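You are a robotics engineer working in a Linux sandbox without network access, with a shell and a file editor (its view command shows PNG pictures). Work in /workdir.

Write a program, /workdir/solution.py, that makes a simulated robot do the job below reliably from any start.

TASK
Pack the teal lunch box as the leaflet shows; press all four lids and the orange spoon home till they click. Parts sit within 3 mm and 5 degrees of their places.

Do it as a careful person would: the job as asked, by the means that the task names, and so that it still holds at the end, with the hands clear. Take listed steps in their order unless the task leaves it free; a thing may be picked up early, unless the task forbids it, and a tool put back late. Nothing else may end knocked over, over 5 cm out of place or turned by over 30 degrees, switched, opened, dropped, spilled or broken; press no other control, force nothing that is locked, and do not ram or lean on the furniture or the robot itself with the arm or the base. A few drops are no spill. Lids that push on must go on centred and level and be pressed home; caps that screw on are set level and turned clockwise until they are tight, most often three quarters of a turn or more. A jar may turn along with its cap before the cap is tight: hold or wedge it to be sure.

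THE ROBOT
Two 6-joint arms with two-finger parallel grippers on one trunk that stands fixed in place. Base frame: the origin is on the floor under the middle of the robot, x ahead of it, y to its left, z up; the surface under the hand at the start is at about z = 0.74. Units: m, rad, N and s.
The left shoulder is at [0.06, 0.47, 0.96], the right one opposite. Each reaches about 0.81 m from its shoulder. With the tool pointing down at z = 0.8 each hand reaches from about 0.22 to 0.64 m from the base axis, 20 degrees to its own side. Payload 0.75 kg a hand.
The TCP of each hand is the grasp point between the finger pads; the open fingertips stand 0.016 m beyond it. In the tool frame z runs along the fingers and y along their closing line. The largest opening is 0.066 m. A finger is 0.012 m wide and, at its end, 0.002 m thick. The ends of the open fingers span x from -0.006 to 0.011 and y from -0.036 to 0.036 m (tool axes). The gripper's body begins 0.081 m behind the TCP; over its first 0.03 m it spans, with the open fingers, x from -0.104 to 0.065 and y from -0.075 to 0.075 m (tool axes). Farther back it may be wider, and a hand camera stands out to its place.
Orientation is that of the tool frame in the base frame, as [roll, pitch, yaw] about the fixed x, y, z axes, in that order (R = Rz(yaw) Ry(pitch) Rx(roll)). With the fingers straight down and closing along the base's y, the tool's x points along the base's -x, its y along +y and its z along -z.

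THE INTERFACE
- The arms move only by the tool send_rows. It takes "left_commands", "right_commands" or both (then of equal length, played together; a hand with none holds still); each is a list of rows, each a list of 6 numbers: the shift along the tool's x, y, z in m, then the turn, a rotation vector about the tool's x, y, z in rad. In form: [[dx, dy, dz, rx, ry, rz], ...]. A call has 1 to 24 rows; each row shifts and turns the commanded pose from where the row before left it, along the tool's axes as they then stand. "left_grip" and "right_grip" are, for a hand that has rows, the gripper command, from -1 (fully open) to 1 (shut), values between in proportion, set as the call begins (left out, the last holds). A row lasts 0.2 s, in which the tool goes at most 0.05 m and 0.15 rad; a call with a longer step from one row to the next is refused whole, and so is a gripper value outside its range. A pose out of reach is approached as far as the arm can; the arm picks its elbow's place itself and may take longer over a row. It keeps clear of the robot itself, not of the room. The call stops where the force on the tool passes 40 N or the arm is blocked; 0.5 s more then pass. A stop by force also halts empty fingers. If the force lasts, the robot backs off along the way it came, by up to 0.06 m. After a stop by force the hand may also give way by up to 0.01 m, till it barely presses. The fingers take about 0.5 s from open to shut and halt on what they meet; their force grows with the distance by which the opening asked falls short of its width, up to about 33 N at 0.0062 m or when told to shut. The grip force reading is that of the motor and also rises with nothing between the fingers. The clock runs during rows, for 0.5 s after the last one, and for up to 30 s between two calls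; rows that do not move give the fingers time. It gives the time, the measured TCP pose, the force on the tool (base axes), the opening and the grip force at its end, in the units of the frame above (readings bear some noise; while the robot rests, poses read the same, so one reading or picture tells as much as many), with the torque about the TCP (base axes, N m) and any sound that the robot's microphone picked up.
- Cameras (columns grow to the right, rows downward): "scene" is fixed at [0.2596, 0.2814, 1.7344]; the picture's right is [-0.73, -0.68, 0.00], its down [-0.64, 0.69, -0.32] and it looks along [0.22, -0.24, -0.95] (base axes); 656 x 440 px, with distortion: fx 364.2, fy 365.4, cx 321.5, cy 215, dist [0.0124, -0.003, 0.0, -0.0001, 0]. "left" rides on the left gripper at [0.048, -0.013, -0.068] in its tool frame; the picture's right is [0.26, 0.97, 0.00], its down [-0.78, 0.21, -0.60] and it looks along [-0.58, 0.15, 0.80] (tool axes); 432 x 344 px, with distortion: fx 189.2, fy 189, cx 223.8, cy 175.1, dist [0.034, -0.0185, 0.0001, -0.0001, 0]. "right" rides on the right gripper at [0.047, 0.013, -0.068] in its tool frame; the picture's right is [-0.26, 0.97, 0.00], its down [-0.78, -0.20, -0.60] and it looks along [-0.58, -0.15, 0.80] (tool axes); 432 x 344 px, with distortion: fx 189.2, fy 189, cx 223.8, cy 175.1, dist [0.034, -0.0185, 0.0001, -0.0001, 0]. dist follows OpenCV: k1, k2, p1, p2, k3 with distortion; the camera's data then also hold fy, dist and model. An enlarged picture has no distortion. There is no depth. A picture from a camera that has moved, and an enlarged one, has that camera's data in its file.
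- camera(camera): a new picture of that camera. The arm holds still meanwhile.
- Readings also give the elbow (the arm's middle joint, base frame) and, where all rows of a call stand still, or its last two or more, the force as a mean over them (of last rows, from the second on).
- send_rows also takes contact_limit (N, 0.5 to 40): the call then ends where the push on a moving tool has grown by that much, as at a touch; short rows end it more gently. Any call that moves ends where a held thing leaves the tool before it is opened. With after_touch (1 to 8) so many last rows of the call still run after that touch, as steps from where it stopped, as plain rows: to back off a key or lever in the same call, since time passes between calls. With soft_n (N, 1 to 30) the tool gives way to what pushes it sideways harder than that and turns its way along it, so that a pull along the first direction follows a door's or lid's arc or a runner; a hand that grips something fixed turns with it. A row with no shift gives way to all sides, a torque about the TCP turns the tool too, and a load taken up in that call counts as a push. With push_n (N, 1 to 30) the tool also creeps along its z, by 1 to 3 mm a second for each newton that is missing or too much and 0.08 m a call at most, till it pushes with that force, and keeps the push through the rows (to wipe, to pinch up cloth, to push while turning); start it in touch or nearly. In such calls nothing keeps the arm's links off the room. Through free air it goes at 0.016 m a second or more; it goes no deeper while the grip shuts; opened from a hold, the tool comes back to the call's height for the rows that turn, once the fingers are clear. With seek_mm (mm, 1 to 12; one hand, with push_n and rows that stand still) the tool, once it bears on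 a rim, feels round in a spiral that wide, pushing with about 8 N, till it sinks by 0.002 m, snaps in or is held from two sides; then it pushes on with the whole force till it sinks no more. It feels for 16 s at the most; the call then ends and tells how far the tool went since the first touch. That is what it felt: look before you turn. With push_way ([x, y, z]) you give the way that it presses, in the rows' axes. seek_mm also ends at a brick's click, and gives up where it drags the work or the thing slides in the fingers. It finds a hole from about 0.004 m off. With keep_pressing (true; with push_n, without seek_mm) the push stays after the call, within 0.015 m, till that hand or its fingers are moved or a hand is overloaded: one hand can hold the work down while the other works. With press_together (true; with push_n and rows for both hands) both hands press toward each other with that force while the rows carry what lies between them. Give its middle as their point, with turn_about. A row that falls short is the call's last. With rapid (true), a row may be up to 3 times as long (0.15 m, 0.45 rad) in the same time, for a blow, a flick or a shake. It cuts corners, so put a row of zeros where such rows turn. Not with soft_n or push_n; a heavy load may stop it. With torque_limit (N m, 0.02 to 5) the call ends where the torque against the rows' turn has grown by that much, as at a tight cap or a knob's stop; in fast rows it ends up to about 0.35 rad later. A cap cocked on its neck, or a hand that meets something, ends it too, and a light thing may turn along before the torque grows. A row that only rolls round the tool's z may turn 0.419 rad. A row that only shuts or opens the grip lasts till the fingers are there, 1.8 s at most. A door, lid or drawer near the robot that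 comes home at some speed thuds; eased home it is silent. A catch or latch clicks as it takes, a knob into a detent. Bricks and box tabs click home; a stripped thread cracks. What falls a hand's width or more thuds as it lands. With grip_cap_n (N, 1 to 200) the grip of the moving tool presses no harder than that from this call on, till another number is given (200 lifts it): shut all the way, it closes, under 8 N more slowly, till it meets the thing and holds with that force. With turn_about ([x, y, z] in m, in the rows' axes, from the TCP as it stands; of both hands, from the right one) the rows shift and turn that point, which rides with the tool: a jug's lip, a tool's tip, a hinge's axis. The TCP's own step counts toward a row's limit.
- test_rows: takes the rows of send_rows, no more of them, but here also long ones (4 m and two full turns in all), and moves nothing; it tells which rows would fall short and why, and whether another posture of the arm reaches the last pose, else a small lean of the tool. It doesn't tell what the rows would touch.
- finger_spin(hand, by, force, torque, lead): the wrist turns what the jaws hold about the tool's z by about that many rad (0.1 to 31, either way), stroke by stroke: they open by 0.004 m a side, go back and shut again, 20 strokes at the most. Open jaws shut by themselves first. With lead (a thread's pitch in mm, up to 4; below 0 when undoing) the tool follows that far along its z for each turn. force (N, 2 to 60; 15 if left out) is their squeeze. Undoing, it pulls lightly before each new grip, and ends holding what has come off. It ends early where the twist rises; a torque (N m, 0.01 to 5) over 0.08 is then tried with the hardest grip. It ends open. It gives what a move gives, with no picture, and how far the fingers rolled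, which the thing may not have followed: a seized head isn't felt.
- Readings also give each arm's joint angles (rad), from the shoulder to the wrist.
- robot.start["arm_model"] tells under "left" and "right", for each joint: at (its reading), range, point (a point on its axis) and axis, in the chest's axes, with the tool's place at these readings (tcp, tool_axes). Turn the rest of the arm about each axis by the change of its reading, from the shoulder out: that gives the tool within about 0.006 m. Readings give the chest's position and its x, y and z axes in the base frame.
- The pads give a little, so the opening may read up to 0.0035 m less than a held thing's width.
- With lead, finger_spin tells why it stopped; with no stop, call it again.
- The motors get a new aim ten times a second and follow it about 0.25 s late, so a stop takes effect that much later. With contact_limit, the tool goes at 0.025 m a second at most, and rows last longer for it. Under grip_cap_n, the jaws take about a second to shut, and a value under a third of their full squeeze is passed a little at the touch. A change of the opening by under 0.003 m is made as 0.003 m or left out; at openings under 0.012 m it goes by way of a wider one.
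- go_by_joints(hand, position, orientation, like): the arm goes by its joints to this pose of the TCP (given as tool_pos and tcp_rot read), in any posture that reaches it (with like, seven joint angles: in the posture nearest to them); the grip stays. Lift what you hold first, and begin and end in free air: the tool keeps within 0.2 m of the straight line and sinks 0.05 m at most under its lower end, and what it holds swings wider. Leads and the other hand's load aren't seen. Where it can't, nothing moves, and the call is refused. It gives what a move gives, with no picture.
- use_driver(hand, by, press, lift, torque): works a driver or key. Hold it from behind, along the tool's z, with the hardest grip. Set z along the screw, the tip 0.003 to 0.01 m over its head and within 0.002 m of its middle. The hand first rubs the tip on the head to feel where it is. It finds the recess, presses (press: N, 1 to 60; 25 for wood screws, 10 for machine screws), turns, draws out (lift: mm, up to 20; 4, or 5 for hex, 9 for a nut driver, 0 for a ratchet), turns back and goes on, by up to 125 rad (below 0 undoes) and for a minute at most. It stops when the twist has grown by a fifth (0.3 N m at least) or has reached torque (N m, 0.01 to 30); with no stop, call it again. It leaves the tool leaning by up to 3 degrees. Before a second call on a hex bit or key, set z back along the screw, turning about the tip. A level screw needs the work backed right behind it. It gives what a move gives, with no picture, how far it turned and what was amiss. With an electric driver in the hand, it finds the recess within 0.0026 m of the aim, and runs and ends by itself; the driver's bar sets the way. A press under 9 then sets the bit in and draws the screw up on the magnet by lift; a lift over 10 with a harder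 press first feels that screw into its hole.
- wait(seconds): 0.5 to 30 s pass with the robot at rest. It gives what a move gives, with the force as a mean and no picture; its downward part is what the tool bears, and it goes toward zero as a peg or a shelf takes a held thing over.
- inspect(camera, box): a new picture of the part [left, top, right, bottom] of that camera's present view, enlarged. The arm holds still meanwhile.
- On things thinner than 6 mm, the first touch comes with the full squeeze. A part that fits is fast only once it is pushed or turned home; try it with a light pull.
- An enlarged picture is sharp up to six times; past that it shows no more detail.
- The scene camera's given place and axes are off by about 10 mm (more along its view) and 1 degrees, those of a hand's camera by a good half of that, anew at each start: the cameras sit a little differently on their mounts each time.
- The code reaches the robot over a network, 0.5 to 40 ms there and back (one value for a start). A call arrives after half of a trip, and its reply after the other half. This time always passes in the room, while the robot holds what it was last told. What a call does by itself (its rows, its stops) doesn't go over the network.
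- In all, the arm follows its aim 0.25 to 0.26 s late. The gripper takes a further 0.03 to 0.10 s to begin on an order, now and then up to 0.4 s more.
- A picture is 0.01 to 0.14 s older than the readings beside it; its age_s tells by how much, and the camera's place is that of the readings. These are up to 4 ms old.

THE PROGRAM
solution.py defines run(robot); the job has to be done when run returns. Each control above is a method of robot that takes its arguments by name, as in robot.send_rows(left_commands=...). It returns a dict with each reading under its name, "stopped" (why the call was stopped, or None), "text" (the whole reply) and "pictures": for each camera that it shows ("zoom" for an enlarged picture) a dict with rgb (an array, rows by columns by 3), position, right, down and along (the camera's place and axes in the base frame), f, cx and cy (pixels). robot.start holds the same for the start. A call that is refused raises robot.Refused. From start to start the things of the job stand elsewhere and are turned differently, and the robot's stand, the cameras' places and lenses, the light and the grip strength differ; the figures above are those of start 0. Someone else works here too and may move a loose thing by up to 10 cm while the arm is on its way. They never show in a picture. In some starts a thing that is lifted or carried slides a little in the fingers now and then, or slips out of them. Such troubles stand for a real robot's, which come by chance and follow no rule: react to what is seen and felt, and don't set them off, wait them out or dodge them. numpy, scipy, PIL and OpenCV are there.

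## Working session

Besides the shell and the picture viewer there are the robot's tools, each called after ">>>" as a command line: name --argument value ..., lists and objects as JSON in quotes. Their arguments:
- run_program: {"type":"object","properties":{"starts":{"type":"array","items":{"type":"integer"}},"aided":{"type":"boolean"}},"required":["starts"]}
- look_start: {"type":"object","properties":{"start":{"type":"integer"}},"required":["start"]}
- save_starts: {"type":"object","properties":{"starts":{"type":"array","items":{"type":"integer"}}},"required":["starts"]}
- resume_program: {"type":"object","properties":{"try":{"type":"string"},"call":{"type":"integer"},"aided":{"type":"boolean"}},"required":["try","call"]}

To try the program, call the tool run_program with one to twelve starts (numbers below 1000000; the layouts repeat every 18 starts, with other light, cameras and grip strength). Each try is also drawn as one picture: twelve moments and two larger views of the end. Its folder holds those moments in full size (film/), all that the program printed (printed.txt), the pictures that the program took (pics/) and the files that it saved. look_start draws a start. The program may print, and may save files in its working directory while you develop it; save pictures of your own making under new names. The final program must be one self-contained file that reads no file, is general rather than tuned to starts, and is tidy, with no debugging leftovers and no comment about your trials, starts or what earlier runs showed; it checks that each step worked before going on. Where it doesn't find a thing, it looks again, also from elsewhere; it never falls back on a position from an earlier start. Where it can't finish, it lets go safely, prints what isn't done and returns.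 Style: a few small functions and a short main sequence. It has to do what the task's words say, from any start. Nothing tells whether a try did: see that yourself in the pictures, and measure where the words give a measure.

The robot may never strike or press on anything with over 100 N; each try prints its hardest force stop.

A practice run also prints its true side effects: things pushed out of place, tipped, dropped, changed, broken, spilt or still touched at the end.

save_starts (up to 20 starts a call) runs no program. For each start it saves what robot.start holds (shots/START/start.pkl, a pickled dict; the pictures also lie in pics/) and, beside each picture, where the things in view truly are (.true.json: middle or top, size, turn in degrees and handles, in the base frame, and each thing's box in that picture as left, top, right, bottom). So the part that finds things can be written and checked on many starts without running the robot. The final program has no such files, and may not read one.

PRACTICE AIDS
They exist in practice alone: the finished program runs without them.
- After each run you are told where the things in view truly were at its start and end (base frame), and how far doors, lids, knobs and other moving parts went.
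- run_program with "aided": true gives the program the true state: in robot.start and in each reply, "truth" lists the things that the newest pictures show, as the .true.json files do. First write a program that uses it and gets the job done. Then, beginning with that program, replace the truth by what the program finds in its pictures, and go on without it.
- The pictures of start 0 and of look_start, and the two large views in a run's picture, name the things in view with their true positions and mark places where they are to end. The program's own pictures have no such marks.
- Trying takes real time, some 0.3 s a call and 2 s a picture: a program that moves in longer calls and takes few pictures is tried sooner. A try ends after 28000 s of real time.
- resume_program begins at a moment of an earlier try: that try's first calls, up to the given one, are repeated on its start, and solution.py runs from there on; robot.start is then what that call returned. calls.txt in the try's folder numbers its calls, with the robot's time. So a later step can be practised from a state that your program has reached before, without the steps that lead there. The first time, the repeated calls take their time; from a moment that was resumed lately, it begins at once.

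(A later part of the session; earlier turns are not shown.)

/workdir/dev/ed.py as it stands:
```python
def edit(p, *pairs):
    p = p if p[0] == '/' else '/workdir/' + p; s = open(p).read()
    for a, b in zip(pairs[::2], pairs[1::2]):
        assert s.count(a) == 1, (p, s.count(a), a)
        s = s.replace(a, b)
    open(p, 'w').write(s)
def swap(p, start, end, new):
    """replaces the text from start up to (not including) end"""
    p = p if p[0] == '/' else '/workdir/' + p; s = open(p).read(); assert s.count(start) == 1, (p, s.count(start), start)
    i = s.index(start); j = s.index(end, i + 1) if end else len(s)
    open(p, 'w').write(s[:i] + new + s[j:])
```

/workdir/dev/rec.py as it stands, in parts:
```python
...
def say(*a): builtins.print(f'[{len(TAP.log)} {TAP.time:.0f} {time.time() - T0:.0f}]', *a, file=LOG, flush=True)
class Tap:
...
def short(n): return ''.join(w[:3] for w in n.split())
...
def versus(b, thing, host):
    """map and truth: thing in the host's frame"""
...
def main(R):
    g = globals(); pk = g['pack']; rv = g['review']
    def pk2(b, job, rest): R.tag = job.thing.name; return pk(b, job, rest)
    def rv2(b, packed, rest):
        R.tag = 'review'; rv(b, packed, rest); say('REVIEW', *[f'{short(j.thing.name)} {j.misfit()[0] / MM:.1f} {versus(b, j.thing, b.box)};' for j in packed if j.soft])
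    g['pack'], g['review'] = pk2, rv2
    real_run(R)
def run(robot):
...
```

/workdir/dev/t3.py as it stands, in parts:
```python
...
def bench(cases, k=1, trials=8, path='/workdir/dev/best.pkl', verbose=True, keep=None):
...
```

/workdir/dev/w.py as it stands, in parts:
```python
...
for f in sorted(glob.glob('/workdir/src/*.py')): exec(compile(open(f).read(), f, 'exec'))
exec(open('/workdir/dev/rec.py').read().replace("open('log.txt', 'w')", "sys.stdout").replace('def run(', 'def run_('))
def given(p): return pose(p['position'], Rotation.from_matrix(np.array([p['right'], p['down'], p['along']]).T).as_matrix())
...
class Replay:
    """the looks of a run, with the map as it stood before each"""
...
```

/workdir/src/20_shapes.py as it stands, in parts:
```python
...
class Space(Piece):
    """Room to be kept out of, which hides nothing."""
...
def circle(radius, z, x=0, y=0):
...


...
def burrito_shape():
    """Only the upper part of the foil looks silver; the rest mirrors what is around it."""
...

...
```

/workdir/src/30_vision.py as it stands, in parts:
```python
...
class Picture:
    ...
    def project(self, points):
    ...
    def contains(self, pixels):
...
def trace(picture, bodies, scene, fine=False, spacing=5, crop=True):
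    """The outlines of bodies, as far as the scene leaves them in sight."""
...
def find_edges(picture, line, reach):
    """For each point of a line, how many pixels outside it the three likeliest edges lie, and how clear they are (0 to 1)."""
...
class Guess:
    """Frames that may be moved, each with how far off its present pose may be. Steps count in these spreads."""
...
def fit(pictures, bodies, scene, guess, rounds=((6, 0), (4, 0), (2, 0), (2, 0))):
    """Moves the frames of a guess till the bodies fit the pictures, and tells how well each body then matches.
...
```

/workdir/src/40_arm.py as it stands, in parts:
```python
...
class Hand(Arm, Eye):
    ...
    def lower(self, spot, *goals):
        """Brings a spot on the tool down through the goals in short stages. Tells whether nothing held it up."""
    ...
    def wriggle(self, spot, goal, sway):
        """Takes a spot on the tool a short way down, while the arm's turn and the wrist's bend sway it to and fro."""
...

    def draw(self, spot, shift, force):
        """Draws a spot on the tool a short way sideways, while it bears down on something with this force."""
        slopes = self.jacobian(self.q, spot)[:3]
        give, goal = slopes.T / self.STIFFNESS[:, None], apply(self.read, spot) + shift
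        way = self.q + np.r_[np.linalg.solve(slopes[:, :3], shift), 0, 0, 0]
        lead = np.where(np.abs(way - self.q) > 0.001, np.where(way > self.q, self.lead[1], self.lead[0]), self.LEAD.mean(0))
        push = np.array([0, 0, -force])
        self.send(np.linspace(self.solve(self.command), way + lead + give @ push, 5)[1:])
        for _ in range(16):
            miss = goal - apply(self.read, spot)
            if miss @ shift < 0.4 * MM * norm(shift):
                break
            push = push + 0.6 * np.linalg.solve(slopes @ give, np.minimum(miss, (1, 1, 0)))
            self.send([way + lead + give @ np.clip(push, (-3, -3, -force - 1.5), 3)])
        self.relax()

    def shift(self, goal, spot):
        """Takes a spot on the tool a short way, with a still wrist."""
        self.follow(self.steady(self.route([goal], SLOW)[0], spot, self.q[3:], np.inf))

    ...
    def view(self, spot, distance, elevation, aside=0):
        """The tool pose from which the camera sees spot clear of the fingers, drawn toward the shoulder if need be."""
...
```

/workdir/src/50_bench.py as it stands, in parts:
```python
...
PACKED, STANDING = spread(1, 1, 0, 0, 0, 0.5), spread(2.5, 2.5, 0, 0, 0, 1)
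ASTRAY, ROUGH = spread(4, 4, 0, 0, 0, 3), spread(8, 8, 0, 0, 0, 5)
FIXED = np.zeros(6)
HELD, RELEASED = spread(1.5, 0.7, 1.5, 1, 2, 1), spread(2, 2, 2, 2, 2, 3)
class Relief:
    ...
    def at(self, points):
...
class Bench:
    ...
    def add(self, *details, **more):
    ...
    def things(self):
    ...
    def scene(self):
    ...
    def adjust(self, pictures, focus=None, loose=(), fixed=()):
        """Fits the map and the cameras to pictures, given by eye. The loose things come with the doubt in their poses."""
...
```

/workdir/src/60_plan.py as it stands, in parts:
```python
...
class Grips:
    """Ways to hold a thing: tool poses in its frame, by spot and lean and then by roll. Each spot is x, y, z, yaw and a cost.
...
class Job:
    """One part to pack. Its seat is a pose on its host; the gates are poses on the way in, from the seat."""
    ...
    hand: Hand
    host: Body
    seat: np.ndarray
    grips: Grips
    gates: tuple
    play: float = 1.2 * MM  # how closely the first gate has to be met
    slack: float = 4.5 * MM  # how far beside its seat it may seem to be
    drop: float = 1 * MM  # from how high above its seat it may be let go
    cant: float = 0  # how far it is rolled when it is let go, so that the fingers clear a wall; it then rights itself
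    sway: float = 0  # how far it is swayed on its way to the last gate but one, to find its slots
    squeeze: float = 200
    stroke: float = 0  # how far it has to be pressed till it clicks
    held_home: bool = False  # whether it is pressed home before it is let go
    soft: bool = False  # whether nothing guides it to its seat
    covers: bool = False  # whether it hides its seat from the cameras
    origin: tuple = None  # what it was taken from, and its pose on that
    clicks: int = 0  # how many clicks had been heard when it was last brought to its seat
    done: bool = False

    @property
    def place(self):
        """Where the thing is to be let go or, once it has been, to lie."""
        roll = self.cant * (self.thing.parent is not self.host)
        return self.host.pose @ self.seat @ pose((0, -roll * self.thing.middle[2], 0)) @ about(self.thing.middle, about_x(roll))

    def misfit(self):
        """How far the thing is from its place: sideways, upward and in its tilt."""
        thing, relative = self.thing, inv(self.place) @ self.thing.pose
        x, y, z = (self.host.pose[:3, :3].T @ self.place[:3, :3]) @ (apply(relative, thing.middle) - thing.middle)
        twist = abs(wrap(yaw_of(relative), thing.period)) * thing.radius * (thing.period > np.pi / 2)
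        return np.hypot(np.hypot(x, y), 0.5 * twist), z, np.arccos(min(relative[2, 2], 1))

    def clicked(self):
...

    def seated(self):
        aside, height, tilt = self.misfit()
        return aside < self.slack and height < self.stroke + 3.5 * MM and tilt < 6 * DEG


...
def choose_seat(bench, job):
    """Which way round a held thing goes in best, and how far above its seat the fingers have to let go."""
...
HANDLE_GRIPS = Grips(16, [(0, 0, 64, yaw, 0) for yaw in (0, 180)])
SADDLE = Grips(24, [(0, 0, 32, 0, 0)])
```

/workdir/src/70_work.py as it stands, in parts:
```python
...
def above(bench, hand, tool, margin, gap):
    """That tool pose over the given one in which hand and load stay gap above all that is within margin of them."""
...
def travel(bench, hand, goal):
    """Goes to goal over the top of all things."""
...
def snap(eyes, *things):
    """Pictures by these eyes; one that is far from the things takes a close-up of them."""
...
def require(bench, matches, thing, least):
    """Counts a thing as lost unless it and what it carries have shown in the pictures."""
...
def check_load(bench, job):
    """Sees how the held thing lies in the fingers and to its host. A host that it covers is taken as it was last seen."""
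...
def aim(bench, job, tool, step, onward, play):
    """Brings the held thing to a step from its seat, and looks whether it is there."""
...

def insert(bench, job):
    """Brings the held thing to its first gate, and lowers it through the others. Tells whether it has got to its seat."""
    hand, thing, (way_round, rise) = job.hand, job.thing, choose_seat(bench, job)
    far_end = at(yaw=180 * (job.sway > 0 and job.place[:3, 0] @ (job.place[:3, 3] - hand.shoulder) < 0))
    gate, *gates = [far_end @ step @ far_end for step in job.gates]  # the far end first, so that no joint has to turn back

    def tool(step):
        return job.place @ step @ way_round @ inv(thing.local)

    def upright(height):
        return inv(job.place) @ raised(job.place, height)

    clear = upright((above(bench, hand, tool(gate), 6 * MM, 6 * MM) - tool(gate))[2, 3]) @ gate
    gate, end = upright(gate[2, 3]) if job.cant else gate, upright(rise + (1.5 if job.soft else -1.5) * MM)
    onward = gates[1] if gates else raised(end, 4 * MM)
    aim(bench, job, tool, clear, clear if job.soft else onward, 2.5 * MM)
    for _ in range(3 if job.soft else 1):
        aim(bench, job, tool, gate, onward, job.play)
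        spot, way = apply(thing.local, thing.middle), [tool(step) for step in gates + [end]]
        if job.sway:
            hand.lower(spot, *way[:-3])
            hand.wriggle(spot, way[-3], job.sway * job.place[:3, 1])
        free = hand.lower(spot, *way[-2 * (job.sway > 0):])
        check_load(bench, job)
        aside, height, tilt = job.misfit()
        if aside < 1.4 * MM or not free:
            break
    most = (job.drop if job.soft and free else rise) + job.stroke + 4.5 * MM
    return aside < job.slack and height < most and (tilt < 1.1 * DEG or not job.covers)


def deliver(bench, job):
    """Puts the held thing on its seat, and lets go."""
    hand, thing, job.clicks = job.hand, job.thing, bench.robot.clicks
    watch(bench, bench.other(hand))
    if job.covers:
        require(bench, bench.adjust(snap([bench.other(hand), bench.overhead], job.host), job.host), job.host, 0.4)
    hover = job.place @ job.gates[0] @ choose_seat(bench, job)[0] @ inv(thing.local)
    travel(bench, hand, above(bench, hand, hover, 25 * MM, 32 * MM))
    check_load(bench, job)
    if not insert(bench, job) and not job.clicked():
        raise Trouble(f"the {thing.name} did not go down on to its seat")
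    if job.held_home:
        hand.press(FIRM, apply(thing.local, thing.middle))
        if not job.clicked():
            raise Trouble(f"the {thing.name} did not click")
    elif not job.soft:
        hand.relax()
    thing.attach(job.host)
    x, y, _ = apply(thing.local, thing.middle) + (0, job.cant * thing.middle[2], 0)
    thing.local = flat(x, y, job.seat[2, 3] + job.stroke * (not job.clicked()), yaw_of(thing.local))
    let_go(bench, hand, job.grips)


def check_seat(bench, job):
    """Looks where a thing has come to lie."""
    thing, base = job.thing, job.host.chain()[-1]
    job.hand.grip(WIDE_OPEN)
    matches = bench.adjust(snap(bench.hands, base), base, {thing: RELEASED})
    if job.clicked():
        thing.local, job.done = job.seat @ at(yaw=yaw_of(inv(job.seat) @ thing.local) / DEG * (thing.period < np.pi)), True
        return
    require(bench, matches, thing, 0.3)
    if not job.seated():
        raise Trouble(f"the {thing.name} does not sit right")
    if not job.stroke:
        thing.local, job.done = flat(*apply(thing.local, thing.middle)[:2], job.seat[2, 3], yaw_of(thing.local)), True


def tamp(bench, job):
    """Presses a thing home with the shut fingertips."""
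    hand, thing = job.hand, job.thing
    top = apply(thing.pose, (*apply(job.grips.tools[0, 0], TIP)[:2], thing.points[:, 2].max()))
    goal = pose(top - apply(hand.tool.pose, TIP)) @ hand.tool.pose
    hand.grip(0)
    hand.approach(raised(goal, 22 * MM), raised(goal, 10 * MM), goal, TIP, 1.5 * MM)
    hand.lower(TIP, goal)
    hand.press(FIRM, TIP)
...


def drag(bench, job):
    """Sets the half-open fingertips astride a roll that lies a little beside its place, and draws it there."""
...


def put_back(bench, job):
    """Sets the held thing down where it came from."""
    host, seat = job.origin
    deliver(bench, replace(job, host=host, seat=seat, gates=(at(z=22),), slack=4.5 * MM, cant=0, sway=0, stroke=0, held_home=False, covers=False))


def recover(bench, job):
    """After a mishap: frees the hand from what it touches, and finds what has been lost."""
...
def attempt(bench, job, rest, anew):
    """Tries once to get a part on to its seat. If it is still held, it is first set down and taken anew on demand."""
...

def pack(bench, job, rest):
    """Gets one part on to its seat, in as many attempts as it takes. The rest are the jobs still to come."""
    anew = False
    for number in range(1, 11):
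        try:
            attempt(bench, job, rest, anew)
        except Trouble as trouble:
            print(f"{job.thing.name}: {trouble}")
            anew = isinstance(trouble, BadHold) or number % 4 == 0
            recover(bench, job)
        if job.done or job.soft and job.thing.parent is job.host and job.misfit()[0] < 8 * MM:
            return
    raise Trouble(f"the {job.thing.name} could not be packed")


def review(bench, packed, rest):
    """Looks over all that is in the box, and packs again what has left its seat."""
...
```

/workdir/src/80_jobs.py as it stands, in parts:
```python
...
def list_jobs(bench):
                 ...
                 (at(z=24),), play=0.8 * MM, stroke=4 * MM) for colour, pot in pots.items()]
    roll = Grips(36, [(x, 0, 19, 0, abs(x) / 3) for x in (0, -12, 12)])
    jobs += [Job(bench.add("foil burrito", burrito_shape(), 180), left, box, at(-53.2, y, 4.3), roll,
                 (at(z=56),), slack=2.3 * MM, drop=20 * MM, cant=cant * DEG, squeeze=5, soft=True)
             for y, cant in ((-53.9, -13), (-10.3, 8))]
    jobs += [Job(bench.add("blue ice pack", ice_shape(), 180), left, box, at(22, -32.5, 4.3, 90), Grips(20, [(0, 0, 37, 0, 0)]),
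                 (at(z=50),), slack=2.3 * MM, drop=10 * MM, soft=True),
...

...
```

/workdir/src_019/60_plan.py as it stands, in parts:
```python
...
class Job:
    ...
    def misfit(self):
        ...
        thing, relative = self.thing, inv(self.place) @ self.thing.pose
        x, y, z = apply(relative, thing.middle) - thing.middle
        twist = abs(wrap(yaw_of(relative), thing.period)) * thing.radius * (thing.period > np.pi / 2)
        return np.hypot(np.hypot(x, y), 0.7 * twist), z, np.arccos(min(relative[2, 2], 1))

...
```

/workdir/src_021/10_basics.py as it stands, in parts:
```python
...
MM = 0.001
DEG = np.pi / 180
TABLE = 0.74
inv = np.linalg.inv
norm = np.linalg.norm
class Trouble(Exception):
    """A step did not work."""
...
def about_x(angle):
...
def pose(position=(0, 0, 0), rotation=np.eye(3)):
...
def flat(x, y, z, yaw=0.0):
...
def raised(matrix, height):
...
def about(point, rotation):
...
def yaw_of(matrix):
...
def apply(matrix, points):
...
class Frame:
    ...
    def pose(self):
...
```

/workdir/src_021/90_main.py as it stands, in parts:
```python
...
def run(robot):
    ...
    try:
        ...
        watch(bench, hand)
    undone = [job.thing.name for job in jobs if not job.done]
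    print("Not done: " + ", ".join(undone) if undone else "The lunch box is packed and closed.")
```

```bash
cd /workdir/dev; time python3 t7.py 020_start1,020_start11,020_start3,020_start5,020_start7,020_start9,021_start10,021_start14,021_start6,021_start8 "pass" "HOLD = lambda t, k: {t: spread(0, 0.4, 1.5, 1, 2, 1)}" "HOLD = lambda t, k: {t: spread(1.5 * (k == 1), 0.4, 1.5, 1, 2, 1)}" "HOLD = lambda t, k: {t: spread(0, 0, 1.5, 0, 2, 0)}" 2>&1 | tail -30
```

```text
Still running in the background as job /tmp/bash_jobs.1000/7703edcacc5e (pid 10264).
```

```bash
cd /workdir; cp -r src src_024; ./p <<'EOF'
from ed import *
swap('src/40_arm.py', '    def draw(self, spot, shift, force):', '    def shift(self, goal, spot):', '')
swap('src/70_work.py', 'def drag(bench, job):', 'def put_back(bench, job):', '')
edit('src/60_plan.py', 'SADDLE = Grips(24, [(0, 0, 32, 0, 0)])\n', '',
 '    cant: float = 0  # how far it is rolled when it is let go, so that the fingers clear a wall; it then rights itself\n', '',
 '''        """Where the thing is to be let go or, once it has been, to lie."""
        roll = self.cant * (self.thing.parent is not self.host)
        return self.host.pose @ self.seat @ pose((0, -roll * self.thing.middle[2], 0)) @ about(self.thing.middle, about_x(roll))
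''', '''        return self.host.pose @ self.seat
''',
 '''        x, y, z = (self.host.pose[:3, :3].T @ self.place[:3, :3]) @ (apply(relative, thing.middle) - thing.middle)
''', '''        x, y, z = apply(relative, thing.middle) - thing.middle
''',
 '''    done: bool = False
''', '''    error: float = 0  # how far beside its seat it was seen to lie
    done: bool = False
''')
swap('src/70_work.py', 'def insert(bench, job):', 'def deliver(bench, job):', '''def insert(bench, job):
    """Brings the held thing to its first gate, and lowers it through the others. Tells whether it has got to its seat."""
    hand, thing, (way_round, rise) = job.hand, job.thing, choose_seat(bench, job)
    far_end = at(yaw=180 * (job.sway > 0 and job.place[:3, 0] @ (job.place[:3, 3] - hand.shoulder) < 0))
    end = pose((0, 0, rise + (1.5 if job.soft else -1.5) * MM))
    steps = [far_end @ step @ far_end for step in job.gates] + [end]  # the far end first, so that no joint has to turn back

    def tool(step):
        return job.place @ step @ way_round @ inv(thing.local)

    clear = raised(steps[0], (above(bench, hand, tool(steps[0]), 6 * MM, 6 * MM) - tool(steps[0]))[2, 3])
    onward = steps[2] if len(steps) > 2 else raised(end, 4 * MM)
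    aim(bench, job, tool, clear, clear if job.soft else onward, 2.5 * MM)
    for _ in range(3 if job.soft else 1):
        aim(bench, job, tool, steps[0], onward, job.play)
        spot, way, free = apply(thing.local, thing.middle), [tool(step) for step in steps[1:]], True
        if job.sway:
            hand.lower(spot, *way[:-3])
            hand.wriggle(spot, way[-3], job.sway * job.place[:3, 1])
        if way:
            free = hand.lower(spot, *way[-2 * (job.sway > 0):])
            check_load(bench, job)
        aside, height, tilt = job.misfit()
        if aside < 1.2 * MM or not free:
            break
    most = (job.drop if job.soft and free else rise) + job.stroke + 4.5 * MM
    return aside < (2.3 * MM if job.soft else job.slack) and height < most and (tilt < 1.1 * DEG or not job.covers)


''')
edit('src/70_work.py',
 '''    hover = job.place @ job.gates[0] @ choose_seat(bench, job)[0] @ inv(thing.local)
''', '''    hover = job.place @ (job.gates or [at()])[0] @ choose_seat(bench, job)[0] @ inv(thing.local)
''',
 '''    x, y, _ = apply(thing.local, thing.middle) + (0, job.cant * thing.middle[2], 0)
    thing.local = flat(x, y, job.seat[2, 3] + job.stroke * (not job.clicked()), yaw_of(thing.local))
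''', '''    job.settle(job.stroke * (not job.clicked()))
''',
 '''    require(bench, matches, thing, 0.3)
    if not job.seated():
        raise Trouble(f"the {thing.name} does not sit right")
    if not job.stroke:
        thing.local, job.done = flat(*apply(thing.local, thing.middle)[:2], job.seat[2, 3], yaw_of(thing.local)), True
''', '''    require(bench, matches, thing, 0.3)
    if job.soft and job.seated(8 * MM):
        job.settle()
        travel(bench, job.hand, job.hand.view(apply(thing.pose, thing.middle), 0.2, 88))
        bench.adjust(snap([job.hand], base), base, {thing: STANDING})
        job.error = job.misfit()[0]
    if not job.seated(job.slack):
        raise Trouble(f"the {thing.name} does not sit right")
    if not job.stroke:
        job.settle()
        job.done = True
''',
 '''    """Looks where a thing has come to lie."""''', '''    """Looks where a thing has come to lie; from straight above too, if nothing guides it."""''',
 'slack=4.5 * MM, cant=0, sway=0', 'slack=4.5 * MM, sway=0')
edit('src/60_plan.py', '''    def seated(self):
        aside, height, tilt = self.misfit()
        return aside < self.slack and height < self.stroke + 3.5 * MM and tilt < 6 * DEG
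''', '''    def seated(self, slack):
        aside, height, tilt = self.misfit()
        return aside < slack and height < self.stroke + 3.5 * MM and tilt < 6 * DEG

    def settle(self, height=0):
        """Sets the thing upright in the map, so high above its seat."""
        thing = self.thing
        thing.local = flat(*apply(thing.local, thing.middle)[:2], self.seat[2, 3] + height, yaw_of(thing.local))
''')
swap('src/70_work.py', 'def pack(bench, job, rest):', None, '''def pack(bench, job, rest):
    """Gets one part on to its seat, in as many attempts as it takes. The rest are the jobs still to come."""
    mishap = None
    for number in range(12):
        try:
            if mishap:
                recover(bench, job)
            attempt(bench, job, rest, anew=isinstance(mishap, BadHold) or number % 4 == 3)
            return
        except Trouble as trouble:
            print(f"{job.thing.name}: {trouble}")
            mishap, job.slack = trouble, job.slack + 0.2 * MM * job.soft
    raise Trouble(f"the {job.thing.name} could not be packed")
''')
edit('src/70_work.py', '''            tamp(bench, job)
            check_seat(bench, job)
''', '''            tamp(bench, job)
            check_seat(bench, job)
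    if not job.done:
        raise Trouble(f"the {job.thing.name} does not click")
''')
edit('src/80_jobs.py', '''    roll = Grips(36, [(x, 0, 19, 0, abs(x) / 3) for x in (0, -12, 12)])
    jobs += [Job(bench.add("foil burrito", burrito_shape(), 180), left, box, at(-53.2, y, 4.3), roll,
                 (at(z=56),), slack=2.3 * MM, drop=20 * MM, cant=cant * DEG, squeeze=5, soft=True)
             for y, cant in ((-53.9, -13), (-10.3, 8))]
''', '''    roll = Grips(36, [(x, 0, 18, 0, abs(x) / 3) for x in (0, -12, 12)])
    jobs += [Job(bench.add("foil burrito", burrito_shape(), 180), left, box, at(-53.2, y, 4.3), roll,
                 (), play=0.7 * MM, slack=7 * MM, drop=40 * MM, squeeze=5, soft=True) for y in (-54.3, -10.8)]
''')
edit('src/90_main.py', '''            if job.covers:
                review(bench, jobs[:number], jobs[number:])
''', '', '''if not job.done]''', '''if not job.done or job.error > 3 * MM]''')
edit('dev/rec.py', '''pk = g['pack']; rv = g['review']''', '''pk = g['pack']''', '''    def rv2(b, packed, rest):
        R.tag = 'review'; rv(b, packed, rest); say('REVIEW', *[f'{short(j.thing.name)} {j.misfit()[0] / MM:.1f} {versus(b, j.thing, b.box)};' for j in packed if j.soft])
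    g['pack'], g['review'] = pk2, rv2
''', '''    g['pack'] = pk2
''')
EOF
sed -i '$d' dev/e14.py; cat /tmp/bash_jobs.1000/7703edcacc5e/stdout
```

```text
(no output)
```

```bash
cd /workdir; cat /tmp/bash_jobs.1000/7703edcacc5e/stdout; ps aux --sort=-%cpu | head -6 | cut -c1-150; free -m
```

```text
USER       PID %CPU %MEM    VSZ   RSS TTY      STAT START   TIME COMMAND
root         1  0.5  0.3  67720 15108 ?        S<Ll Dec26   2:35 /process_api --firecracker-init --addr 0.0.0.0:2024 --max-ws-buffer-size 32768 --bloc
root     10277  0.3  0.0      0     0 ?        I    03:39   0:03 [kdamond.0]
               total        used        free      shared  buff/cache   available
Mem:            3984         682        2872          13         674        3302
Swap:              0           0           0
```

```bash
pkill -f t7.py; sleep 2; cat /tmp/bash_jobs.1000/7703edcacc5e/stdout
```

```text
## pass
first 20 mean [0.41 0.42 0.77 0.58] sd [1.12 0.76 0.79] max [2.74 1.86 2.6 ]
gate 71 mean [0.74 0.25 0.62 0.57] sd [1.67 0.89 1.05] max [4.63 1.93 6.05]
low 38 mean [0.69 0.52 0.75 0.63] sd [1.18 0.84 0.99] max [3.71 1.88 5.29]
end 20 mean [0.42 0.32 1.76 0.71] sd [0.62 0.75 0.39] max [1.63 1.59 2.5 ]
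rev 18 mean [0.46 0.77 0.5  0.66] sd [0.9  1.32 0.47] max [2.06 3.62 1.77]
## HOLD = lambda t, k: {t: spread(0, 0.4, 1.5, 1, 2, 1)}
first 20 mean [-0.1   0.31  0.84  0.55] sd [1.01 0.69 0.88] max [2.45 1.54 2.56]
gate 71 mean [0.47 0.24 1.01 0.55] sd [1.42 0.8  1.32] max [3.54 1.98 6.64]
low 38 mean [0.43 0.5  1.21 0.61] sd [1.45 0.9  1.44] max [3.8  2.12 7.77]
end 20 mean [0.42 0.33 1.77 0.71] sd [0.63 0.75 0.38] max [1.63 1.61 2.5 ]
rev 18 mean [0.46 0.76 0.5  0.65] sd [0.9  1.31 0.47] max [2.05 3.58 1.77]
```

```bash
cd /workdir; for r in 020_start1 020_start11 020_start3 020_start5 020_start7 020_start9 021_start10 021_start14 021_start6 021_start8 021_start17; do echo -n "$r: "; awk '/fetch foil/{p=1; printf "\n   "} /fetch blue/{p=0} p && /in hand/ {n=$1; sub(/.*map-true \[/,""); sub(/\]/,""); printf "%s(%.1f %.1f) ", substr(n,2), $1, $2} p && /choose_grip ->/ {match($0, /\] \[[^]]*\]/); printf "%s ", substr($0, RSTART+2, RLENGTH-2)} p && /SLID/ {printf "SLID "}' runs/$r/log.txt | sed 's/  */ /g'; echo; done
```

```text
020_start1: 
 [-0. 0. -0.] 191(-1.2 -1.0) 195(-1.3 -0.6) 200(-1.4 -0.7) 208(0.8 -0.0) 214(-0.9 -0.5) 222(0.2 -0.0) 234(-0.8 0.5) 242(-0.6 0.6) 
 [-0. 0. -0.] 265(-0.4 -0.4) 269(-1.5 -0.4) 275(-2.0 0.1) 282(-0.8 0.7) 287(-1.7 0.4) 294(-0.1 0.1) 301(-0.1 -0.2) 308(-0.2 -0.1) 
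020_start11: 
 [-0. 0. -0.] 181(-0.3 0.8) 186(-0.2 1.3) 192(-0.1 1.1) 199(0.2 1.0) 209(0.7 1.5) 216(0.5 1.0) 
 [-0. 0. -0.] 240(0.5 0.7) 245(-0.1 1.6) 251(-0.7 1.3) 258(0.0 2.0) 263(0.8 1.2) 270(0.3 1.6) 
020_start3: 
 [-0. 0. -0.] 230(-1.0 0.7) 236(-2.1 0.9) 242(-1.4 0.8) 250(0.3 1.3) 
 [-0. 0. -0.] 274(-0.4 1.5) 280(-1.6 0.8) 289(-1.2 1.6) 296(-0.2 1.2) 302(-0.3 1.4) 310(-0.5 1.0) 
020_start5: 
 [-0. 0. -0.] 226(0.7 0.8) 236(1.1 -0.8) 240(1.6 -0.8) 245(2.0 -0.7) 253(3.3 -0.2) 256(1.7 -0.6) 264(4.8 0.2) 269(1.2 -1.3) 275(0.8 -0.7) 283(1.4 0.4) 
 [-0. 0. -0.] 306(0.5 0.7) 312(0.1 -0.2) 322(0.4 0.4) 329(-1.0 0.5) 333(-0.1 0.3) 338(-0.1 0.6) 345(-0.1 1.0) 
020_start7: 
 [-0. 0. -0.] 230(-0.5 0.5) 235(-1.3 0.3) 242(-0.9 0.1) 247(-1.1 0.5) 251(-1.4 -0.3) 259(0.6 1.2) 
 [-12. 0. -0.] 284(-0.7 1.7) 291(-0.8 0.1) 296(-0.1 1.6) 303(0.7 1.2) 306(-0.5 1.3) 313(0.6 1.0) 
020_start9: 
 [-0. 0. -0.] 178(-0.6 0.3) 187(0.2 -0.8) 191(0.1 -0.1) 199(0.3 0.2) 205(-0.1 -0.4) 213(0.2 0.2) 
 [-12. 0. -0.] 235(0.4 0.2) 239(0.8 1.4) 244(-0.8 1.2) 251(0.7 0.7) 
021_start10: 
 [-24. 0. -0.] 494(1.7 1.6) 500(2.3 2.3) 506(2.9 2.9) 513(3.1 1.2) 517(3.9 1.4) 526(3.4 1.1) 533(2.9 0.7) 
 [-12. 0. -0.] 557(2.0 -0.0) 562(2.0 -0.5) 573(1.6 -1.4) 579(3.4 -0.5) 
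021_start14: 
 [-12. 0. -0.] 498(0.9 -0.6) 502(0.8 -1.7) 511(2.3 -0.6) 522(2.1 -0.3) 528(2.7 -1.3) 536(-0.5 -1.9) 542(2.0 -0.8) 560(3.2 -0.4) 568(2.7 -0.3) 
 [-12. 0. -0.] 599(-0.4 -0.7) 604(-0.2 -0.9) 615(-0.2 -1.5) 621(1.4 -1.5) 635(3.2 -0.5) 641(2.5 -1.1) 
021_start6: 
 [-0. 0. -0.] 541(0.4 0.3) 549(0.2 0.3) 555(0.1 0.7) 563(0.8 1.1) 
 [-0. 0. -0.] 587(0.5 0.8) 594(0.5 1.5) 600(0.7 0.9) 607(1.0 1.9) 614(0.2 1.0) 621(0.8 1.7) 
021_start8: 
 [-0. 0. -0.] 532(2.3 0.3) 537(2.3 0.0) 543(1.8 0.0) 551(1.5 0.8) 560(0.6 0.7) 568(0.4 1.5) 
 [-12. 0. -0.] 592(2.6 -0.3) 598(3.5 0.1) 616(3.0 0.0) SLID 616(-2.5 -0.1) 621(-0.7 -0.4) 627(-0.0 0.3) 637(0.3 0.7) 644(1.7 0.5) 660(1.0 0.1) 667(0.3 0.7) 
021_start17: 
 [-0. 0. -0.] 528(-0.3 -0.6) 533(0.5 0.6) 538(0.6 0.9) 546(-0.1 1.1) 552(-0.2 0.9) 556(0.1 0.5) 564(0.8 0.9) 
 
 
 
 
 
 
 
 
 
 
```

```bash
cd /workdir; ./show 021_start10 2 506l 506r 021_start8:598l 021_start8:598r
```

```text
(no output)
```

View /workdir/pics/a.png

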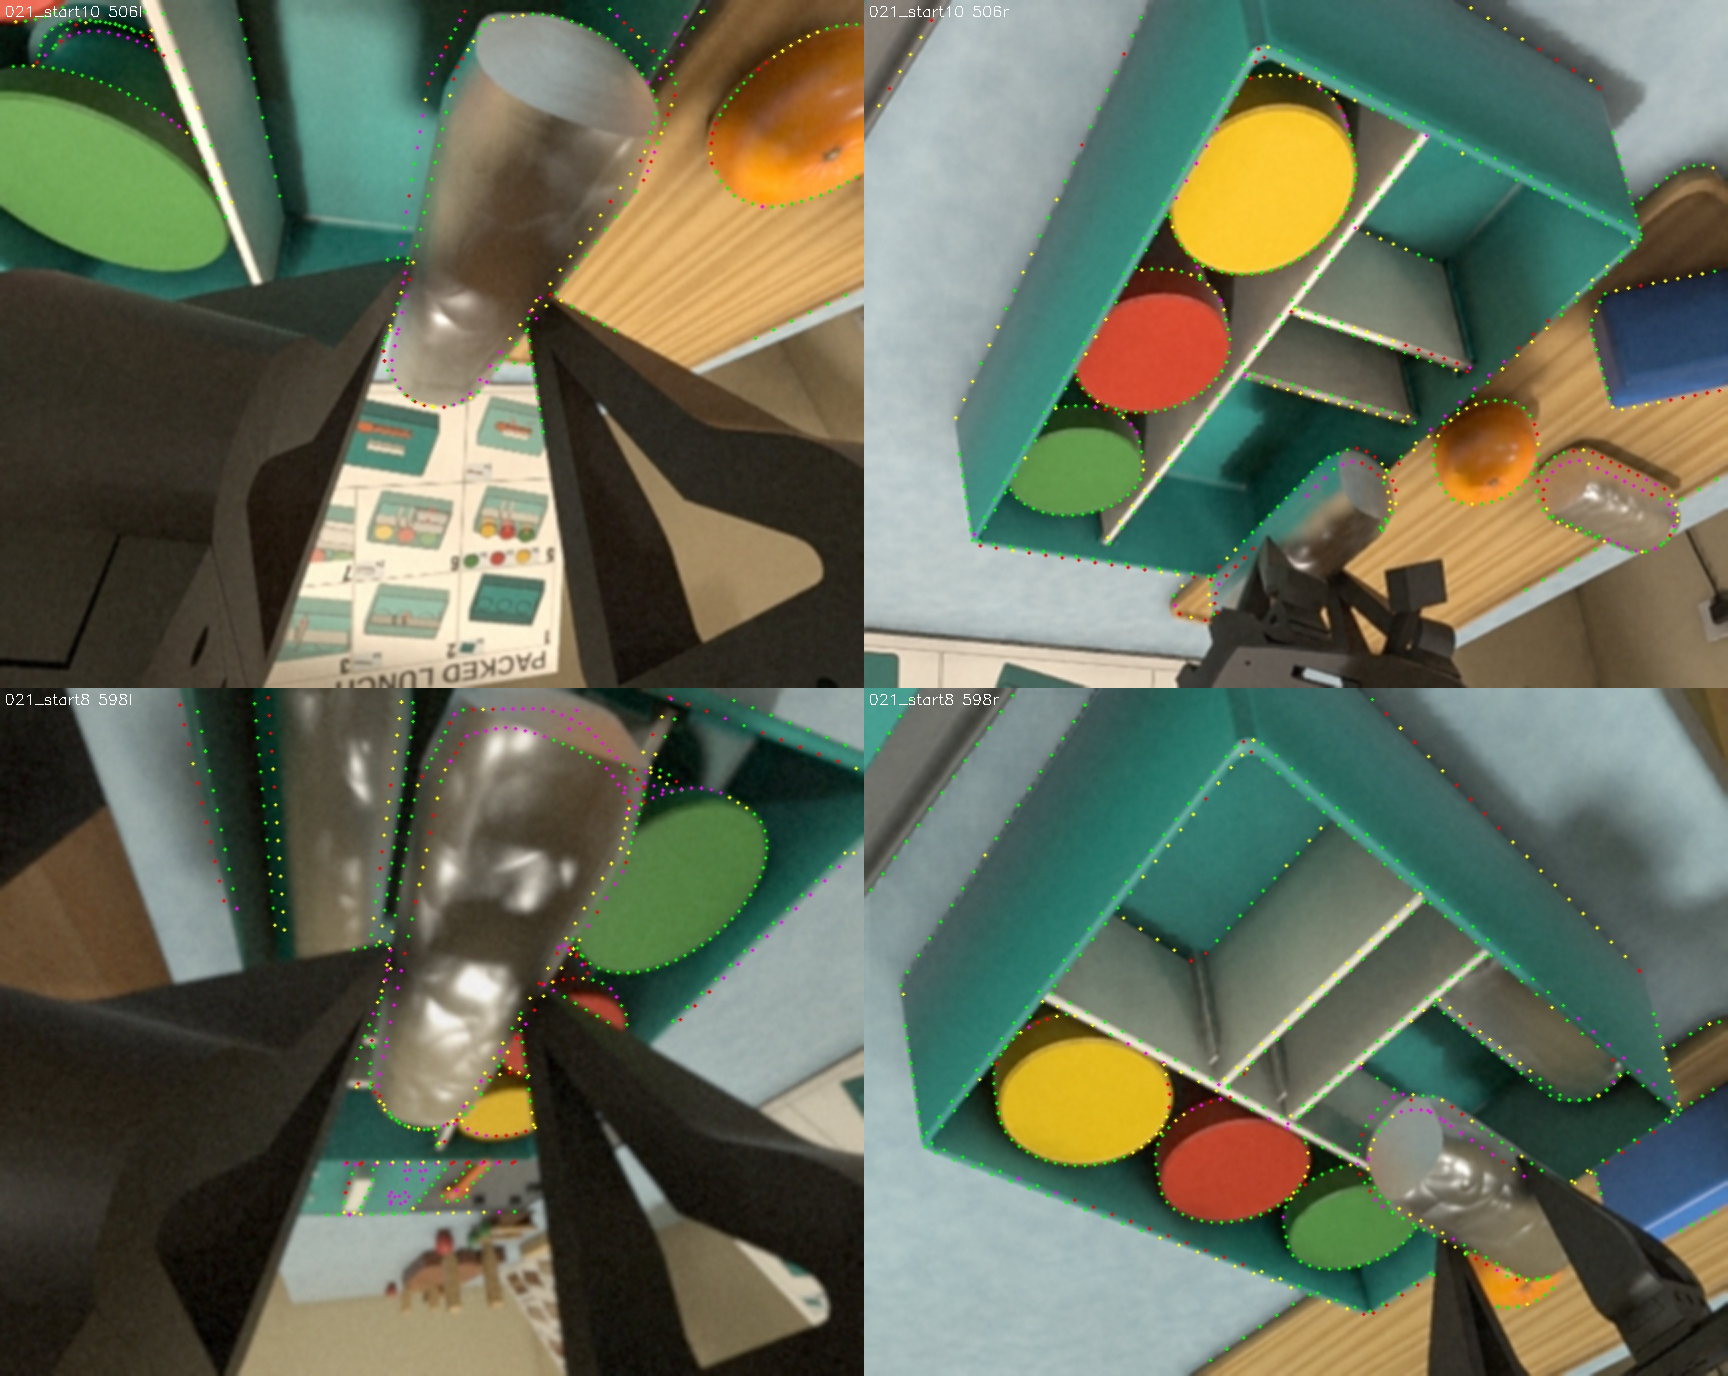

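```bash
cd /workdir; ./p <<'EOF'
from w import *
import w
crops = []
def add(run, ns):
    R = Replay(run)
    for n in ns:
        n = min((x[0] for x in R.S), key=lambda m: abs(m - n))
        b, jobs, P, focus, loose = R.at(n); b.adjust(P, focus, loose)
        ts = [t for t in b.things() if t.name == 'foil burrito']; t = b.left.load if b.left.load in ts else focus if focus in ts else min(ts, key=lambda t: norm((t.pose - b.left.tool.pose)[:3, 3]))
        for h, p in P.items():
            px = p.project(apply(t.pose, t.points))[0]; c = (px.min(0) + px.max(0)) / 2; s = np.ptp(px, axis=0).max() * 1.1
            if s > 430 or not p.contains(c): continue
            k = 430 / s; M = np.array([[k, 0, 215 - k * c[0]], [0, k, 215 - k * c[1]]])
            im = cv2.warpAffine((255 * (np.clip(p.rgb, 0, 255) / 255) ** 0.7).astype(np.uint8), M, (430, 430), flags=cv2.INTER_CUBIC)
            for e in (1, -1):
                ring = circle(14.5, 52 * e)[:, [2, 0, 1]] + (0, 0, 18)
                for u in p.project(apply(t.pose, ring * MM))[0][::2]: cv2.circle(im, tuple(np.round((M @ np.r_[u, 1]) * 8).astype(int)), 8, (255, 0, 0), -1, cv2.LINE_AA, 3)
            cv2.putText(im, f'{run[-8:]} {n}{h.side[0]}', (4, 14), 0, .5, (255, 255, 0), 1); crops.append(im)
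add('021_start10', [482, 494, 533]); add('021_start6', [530, 541]); add('020_start11', [170, 181, 220])
while len(crops) % 4: crops.append(crops[0] * 0)
cv2.imwrite('/workdir/pics/a.png', np.vstack([np.hstack(crops[i:i + 4]) for i in range(0, min(len(crops), 12), 4)])[..., ::-1])
EOF
```

```text
(no output)
```

View /workdir/pics/a.png

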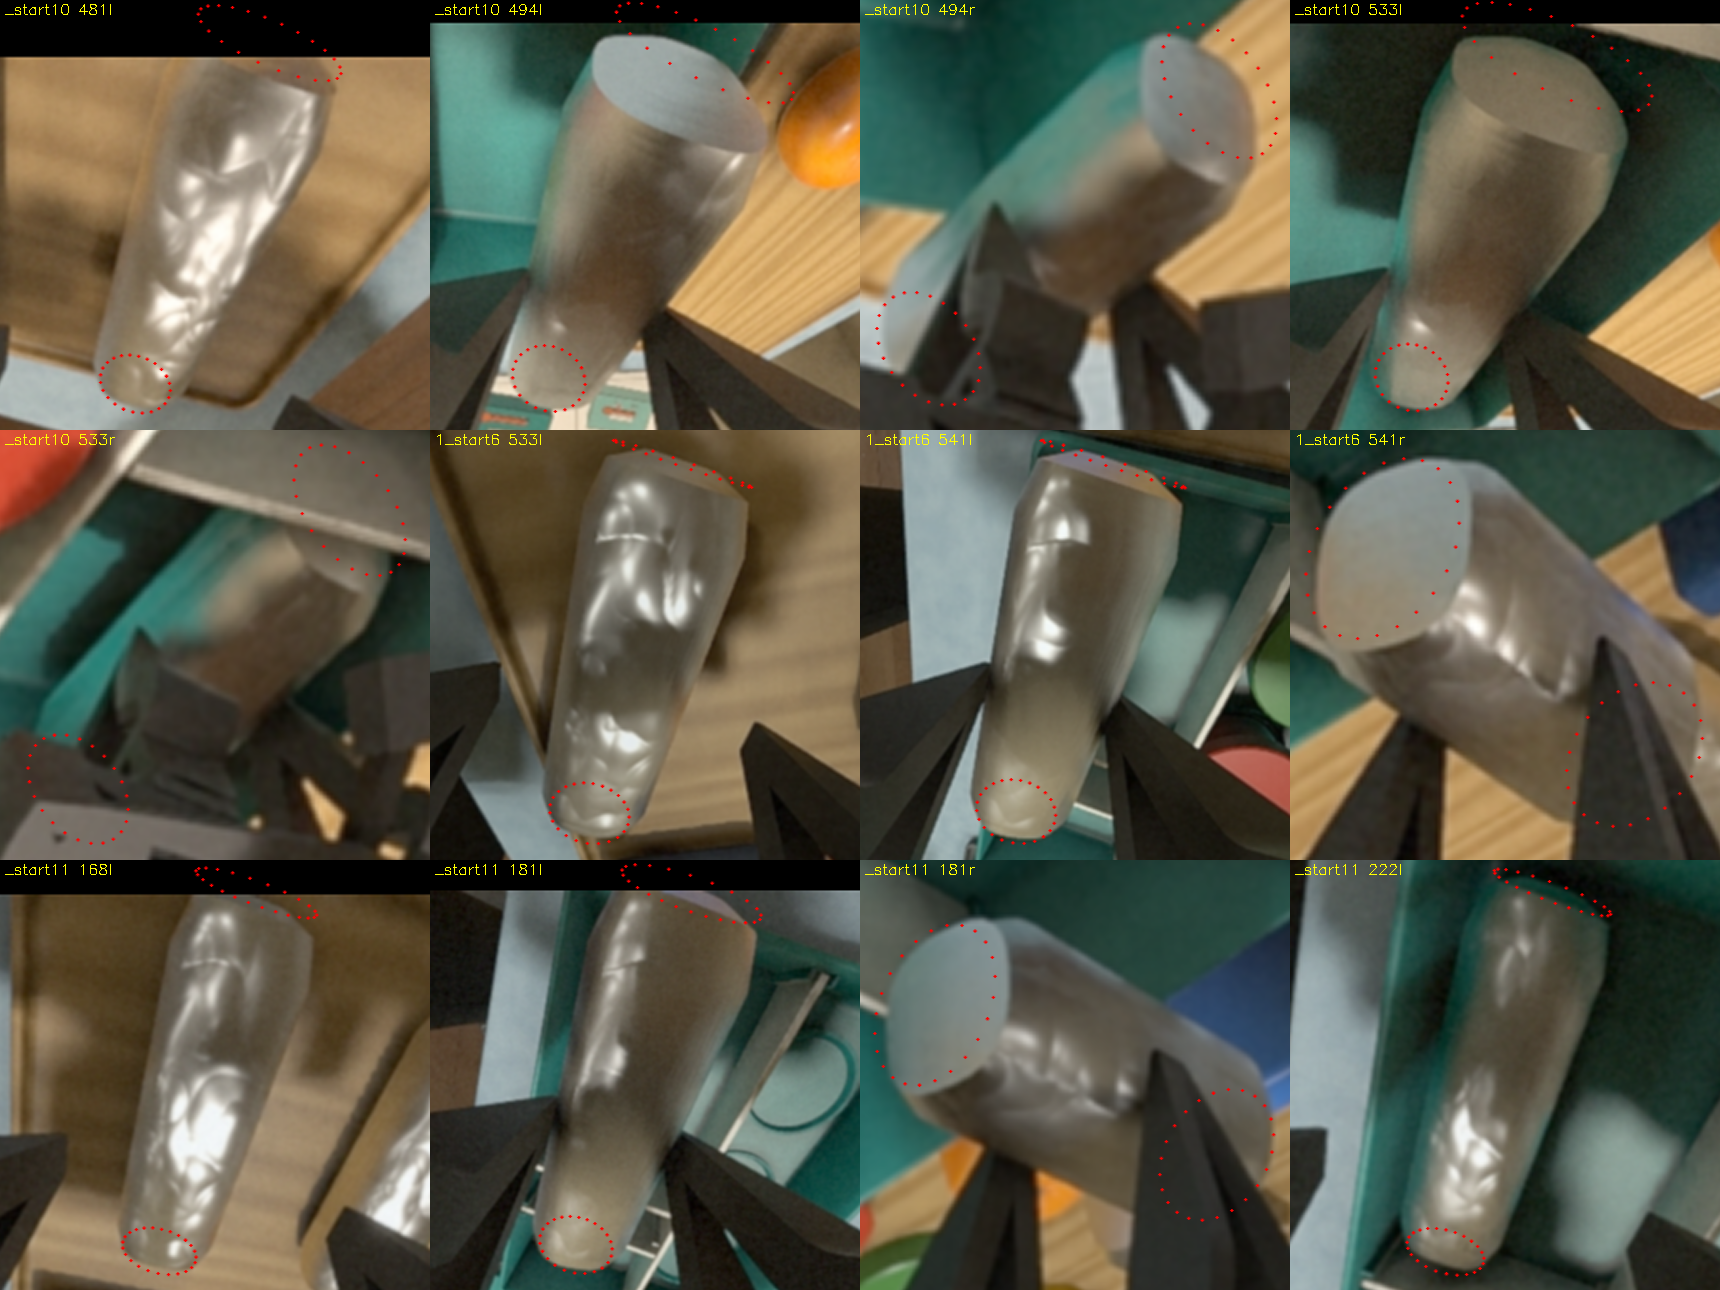

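```bash
cd /workdir/dev; cat > t10.py <<'EOF'
# data set of burrito looks
from w import *
import w, multiprocessing as mp
def one(run):
    R = Replay(run); out = []; S = [x for x in R.S if x[1] == 'foil burrito']; count = 0; first = {}
    for i, (n, tag, sides, focus, loose, st) in enumerate(S):
        load = st['hands'][0]['load']; nxt = S[i + 1][-1]['hands'][0]['load'] if i + 1 < len(S) else None
        count = count + 1 if load is not None else 0
        if load is not None and count == 1: first[load] = st['frames'][load][0]
        kind = 'pre' if load is None and nxt is not None else 'first' if count == 1 else 'gate' if count in (2, 3) and len(sides) == 2 else 'end' if load is None and loose else None
        if not kind or (kind == 'pre' and focus is None): continue
        b, jobs, P, f, l = R.at(n, -1 if kind == 'pre' else 0); t = b.left.load or (list(l)[0] if l else f)
        if t.name != 'foil burrito': continue
        if b.left.load: t.local = first[load]
        before = t.local; b.adjust(P, f, {t: FIXED} if b.left.load else l)
        for o in (b, b.left, b.right, b.overhead): o.robot = None; o.lens = None
        for p in P.values(): p.maps = {}
        out.append((run, n, kind, b, P, t, before, w.TAP.truth))
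    pickle.dump(out, open(f'/workdir/dev/data/bur_{run}.pkl', 'wb')); return len(out)
if __name__ == '__main__':
    os.makedirs('data', exist_ok=True)
    with mp.Pool(2, maxtasksperchild=1) as p: print(p.map(one, sys.argv[1].split(','), 1))
EOF
time OMP_NUM_THREADS=1 OPENBLAS_NUM_THREADS=1 python3 t10.py 020_start1,020_start11,020_start3,020_start5,020_start7,020_start9,021_start10,021_start14,021_start6,021_start8; du -sh data
```

```text
311M	datamultiprocessing.pool.RemoteTraceback: 
"""
Traceback (most recent call last):
  File "/workdir/dev/t10.py", line 13, in one
    if t.name != 'foil burrito': continue
       ^^^^^^
AttributeError: 'NoneType' object has no attribute 'name'
"""

The above exception was the direct cause of the following exception:

Traceback (most recent call last):
  File "/workdir/dev/t10.py", line 22, in <module>
    with mp.Pool(2, maxtasksperchild=1) as p: print(p.map(one, sys.argv[1].split(','), 1))
                                                    ~~~~~^^^^^^^^^^^^^^^^^^^^^^^^^^^^^^^^
AttributeError: 'NoneType' object has no attribute 'name'

real	1m19.767s
user	2m22.061s
sys	0m2.568s
```

```bash
cd /workdir/dev; export OMP_NUM_THREADS=1 OPENBLAS_NUM_THREADS=1; cat ../p; sed -i "s/if t.name != 'foil burrito'/if t is None or t.name != 'foil burrito'/" t10.py; python3 t10.py $(for r in 020_start1 020_start11 020_start3 020_start5 020_start7 020_start9 021_start10 021_start14 021_start6 021_start8; do [ -f data/bur_$r.pkl ] || echo -n "$r,"; done | sed 's/,$//'); cat > t11.py <<'EOF'
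from w import *
import w
class Face(Line):
    def corners(self, pixels):
        return super().corners(pixels)[:None if cv2.contourArea(pixels.astype(np.float32), True) < 0 else 1]
def shape(p=2.6, a=17.8, h=18, xt=39.5, xr=50, ar=0.85, apex=52, am=1.0, silver=True):
    c = circle(1, 0)[:, :2]; c = np.sign(c) * np.abs(c) ** (2 / p)
    sec = lambda x, s: np.c_[np.full(48, x), c * s * (a, h) + (0, 18)]
    flip = np.array([-1, -1, 1]); half = np.vstack([sec(xt, 1), sec(xr, ar), [(apex, 0, 18)]])
    return [Space([half, half * flip], 'any'), Face([sec(xr, ar)], 'any'), Face([sec(xr, ar) * flip], 'any')] + burrito_shape()[1:]
D = sum((pickle.load(open(f, 'rb')) for f in sorted(glob.glob('/workdir/dev/data/bur_*.pkl'))), [])
def err(b, thing, T):
    box = [x for x in T if x['name'] == 'teal lunch box']; c = [x for x in T if x['name'] == 'foil burrito']
    if not box or not c: return np.full(3, np.nan)
    B = inv(flat(*box[0]['centre'][:2], TABLE, box[0]['yaw'] * DEG)); m = apply(inv(b.box.pose) @ thing.pose, (0, 0, 0.018))
    return min(((m - apply(B, x['centre'])) / MM for x in c), key=norm)
def refit(e, pieces, rounds=((10, 2), (5, 1), (2, 0)), keep=False, doubt=None):
    run, n, kind, b, P, t, before, T = e; old = t.local; t.pieces = pieces
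    g = Guess({t: doubt if doubt is not None else HELD if b.left.load else ASTRAY}); near = [x for x in b.scene() if x.radius < 0.3]
    m = fit(P.values(), [t], near, g, rounds)[t]; r = err(b, t, T)
    if not keep: t.local = old
    return m, r
EOF
cat > t12.py <<'EOF'
from t11 import *
import multiprocessing as mp
S = [e for e in D if e[2] in ('pre', 'first')]
for e in S: refit(e, shape(), keep=True)
def score(kw):
    pcs = shape(**kw); pcs[-1].colour = None; tot = 0; cnt = 0
    for e in S:
        run, n, kind, b, P, t, before, T = e; old = t.local; t.pieces = pcs; near = [x for x in b.scene() if x.radius < 0.3]
        fit(P.values(), [t], near, Guess({t: HELD if b.left.load else STANDING}), ((4, 0), (3, 0)))
        for p in P.values():
            for l in trace(p, [t], near, True):
                ed, cl = find_edges(p, l, 3); tot += (cl / (1 + ed ** 2)).max(1).sum(); cnt += len(ed)
        t.local = old
    return tot / cnt
if __name__ == '__main__':
    kw = dict(p=2.6, a=17.8, h=18, xt=39.5, xr=50, ar=0.85, apex=52); st = dict(p=0.3, a=0.4, h=0.4, xt=2.5, xr=0.7, ar=0.025, apex=0.7)
    with mp.Pool(2) as pool:
        best = score(kw); print(len(S), best, flush=True)
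        for it in range(4):
            for k in kw:
                a, c = pool.map(score, [{**kw, k: kw[k] + s * st[k]} for s in (-1, 1)]); curv = min(a + c - 2 * best, -1e-4); step = np.clip(-(c - a) / 2 / curv, -1, 1)
                kw[k] = round(float(kw[k] + step * st[k]), 3); best = score(kw)
            print(kw, best, flush=True)
EOF
time timeout 550 python3 t12.py
```

```text
#!/bin/bash
# runs python from stdin with dev/v.py loaded; removes the old picture first
cd /workdir; rm -f pics/a.png; { echo "import sys; sys.path.insert(0,'/workdir/dev')"; cat; } > /tmp/a$$.py; OMP_NUM_THREADS=1 python3 /tmp/a$$.py; rm /tmp/a$$.py
[10]
40 0.688228471881101
{'p': 2.645, 'a': 17.75, 'h': 17.985, 'xt': 39.588, 'xr': 49.635, 'ar': 0.839, 'apex': 52.7} 0.7078622412754768
{'p': 2.739, 'a': 17.709, 'h': 18.147, 'xt': 39.528, 'xr': 49.639, 'ar': 0.833, 'apex': 52.898} 0.7174691789172425
{'p': 2.769, 'a': 17.681, 'h': 18.198, 'xt': 39.535, 'xr': 49.676, 'ar': 0.831, 'apex': 52.928} 0.7176304643033601
{'p': 2.787, 'a': 17.665, 'h': 18.205, 'xt': 39.545, 'xr': 49.686, 'ar': 0.83, 'apex': 52.897} 0.7166897846098526
real	1m12.156s
user	1m42.729s
sys	0m0.621s
```

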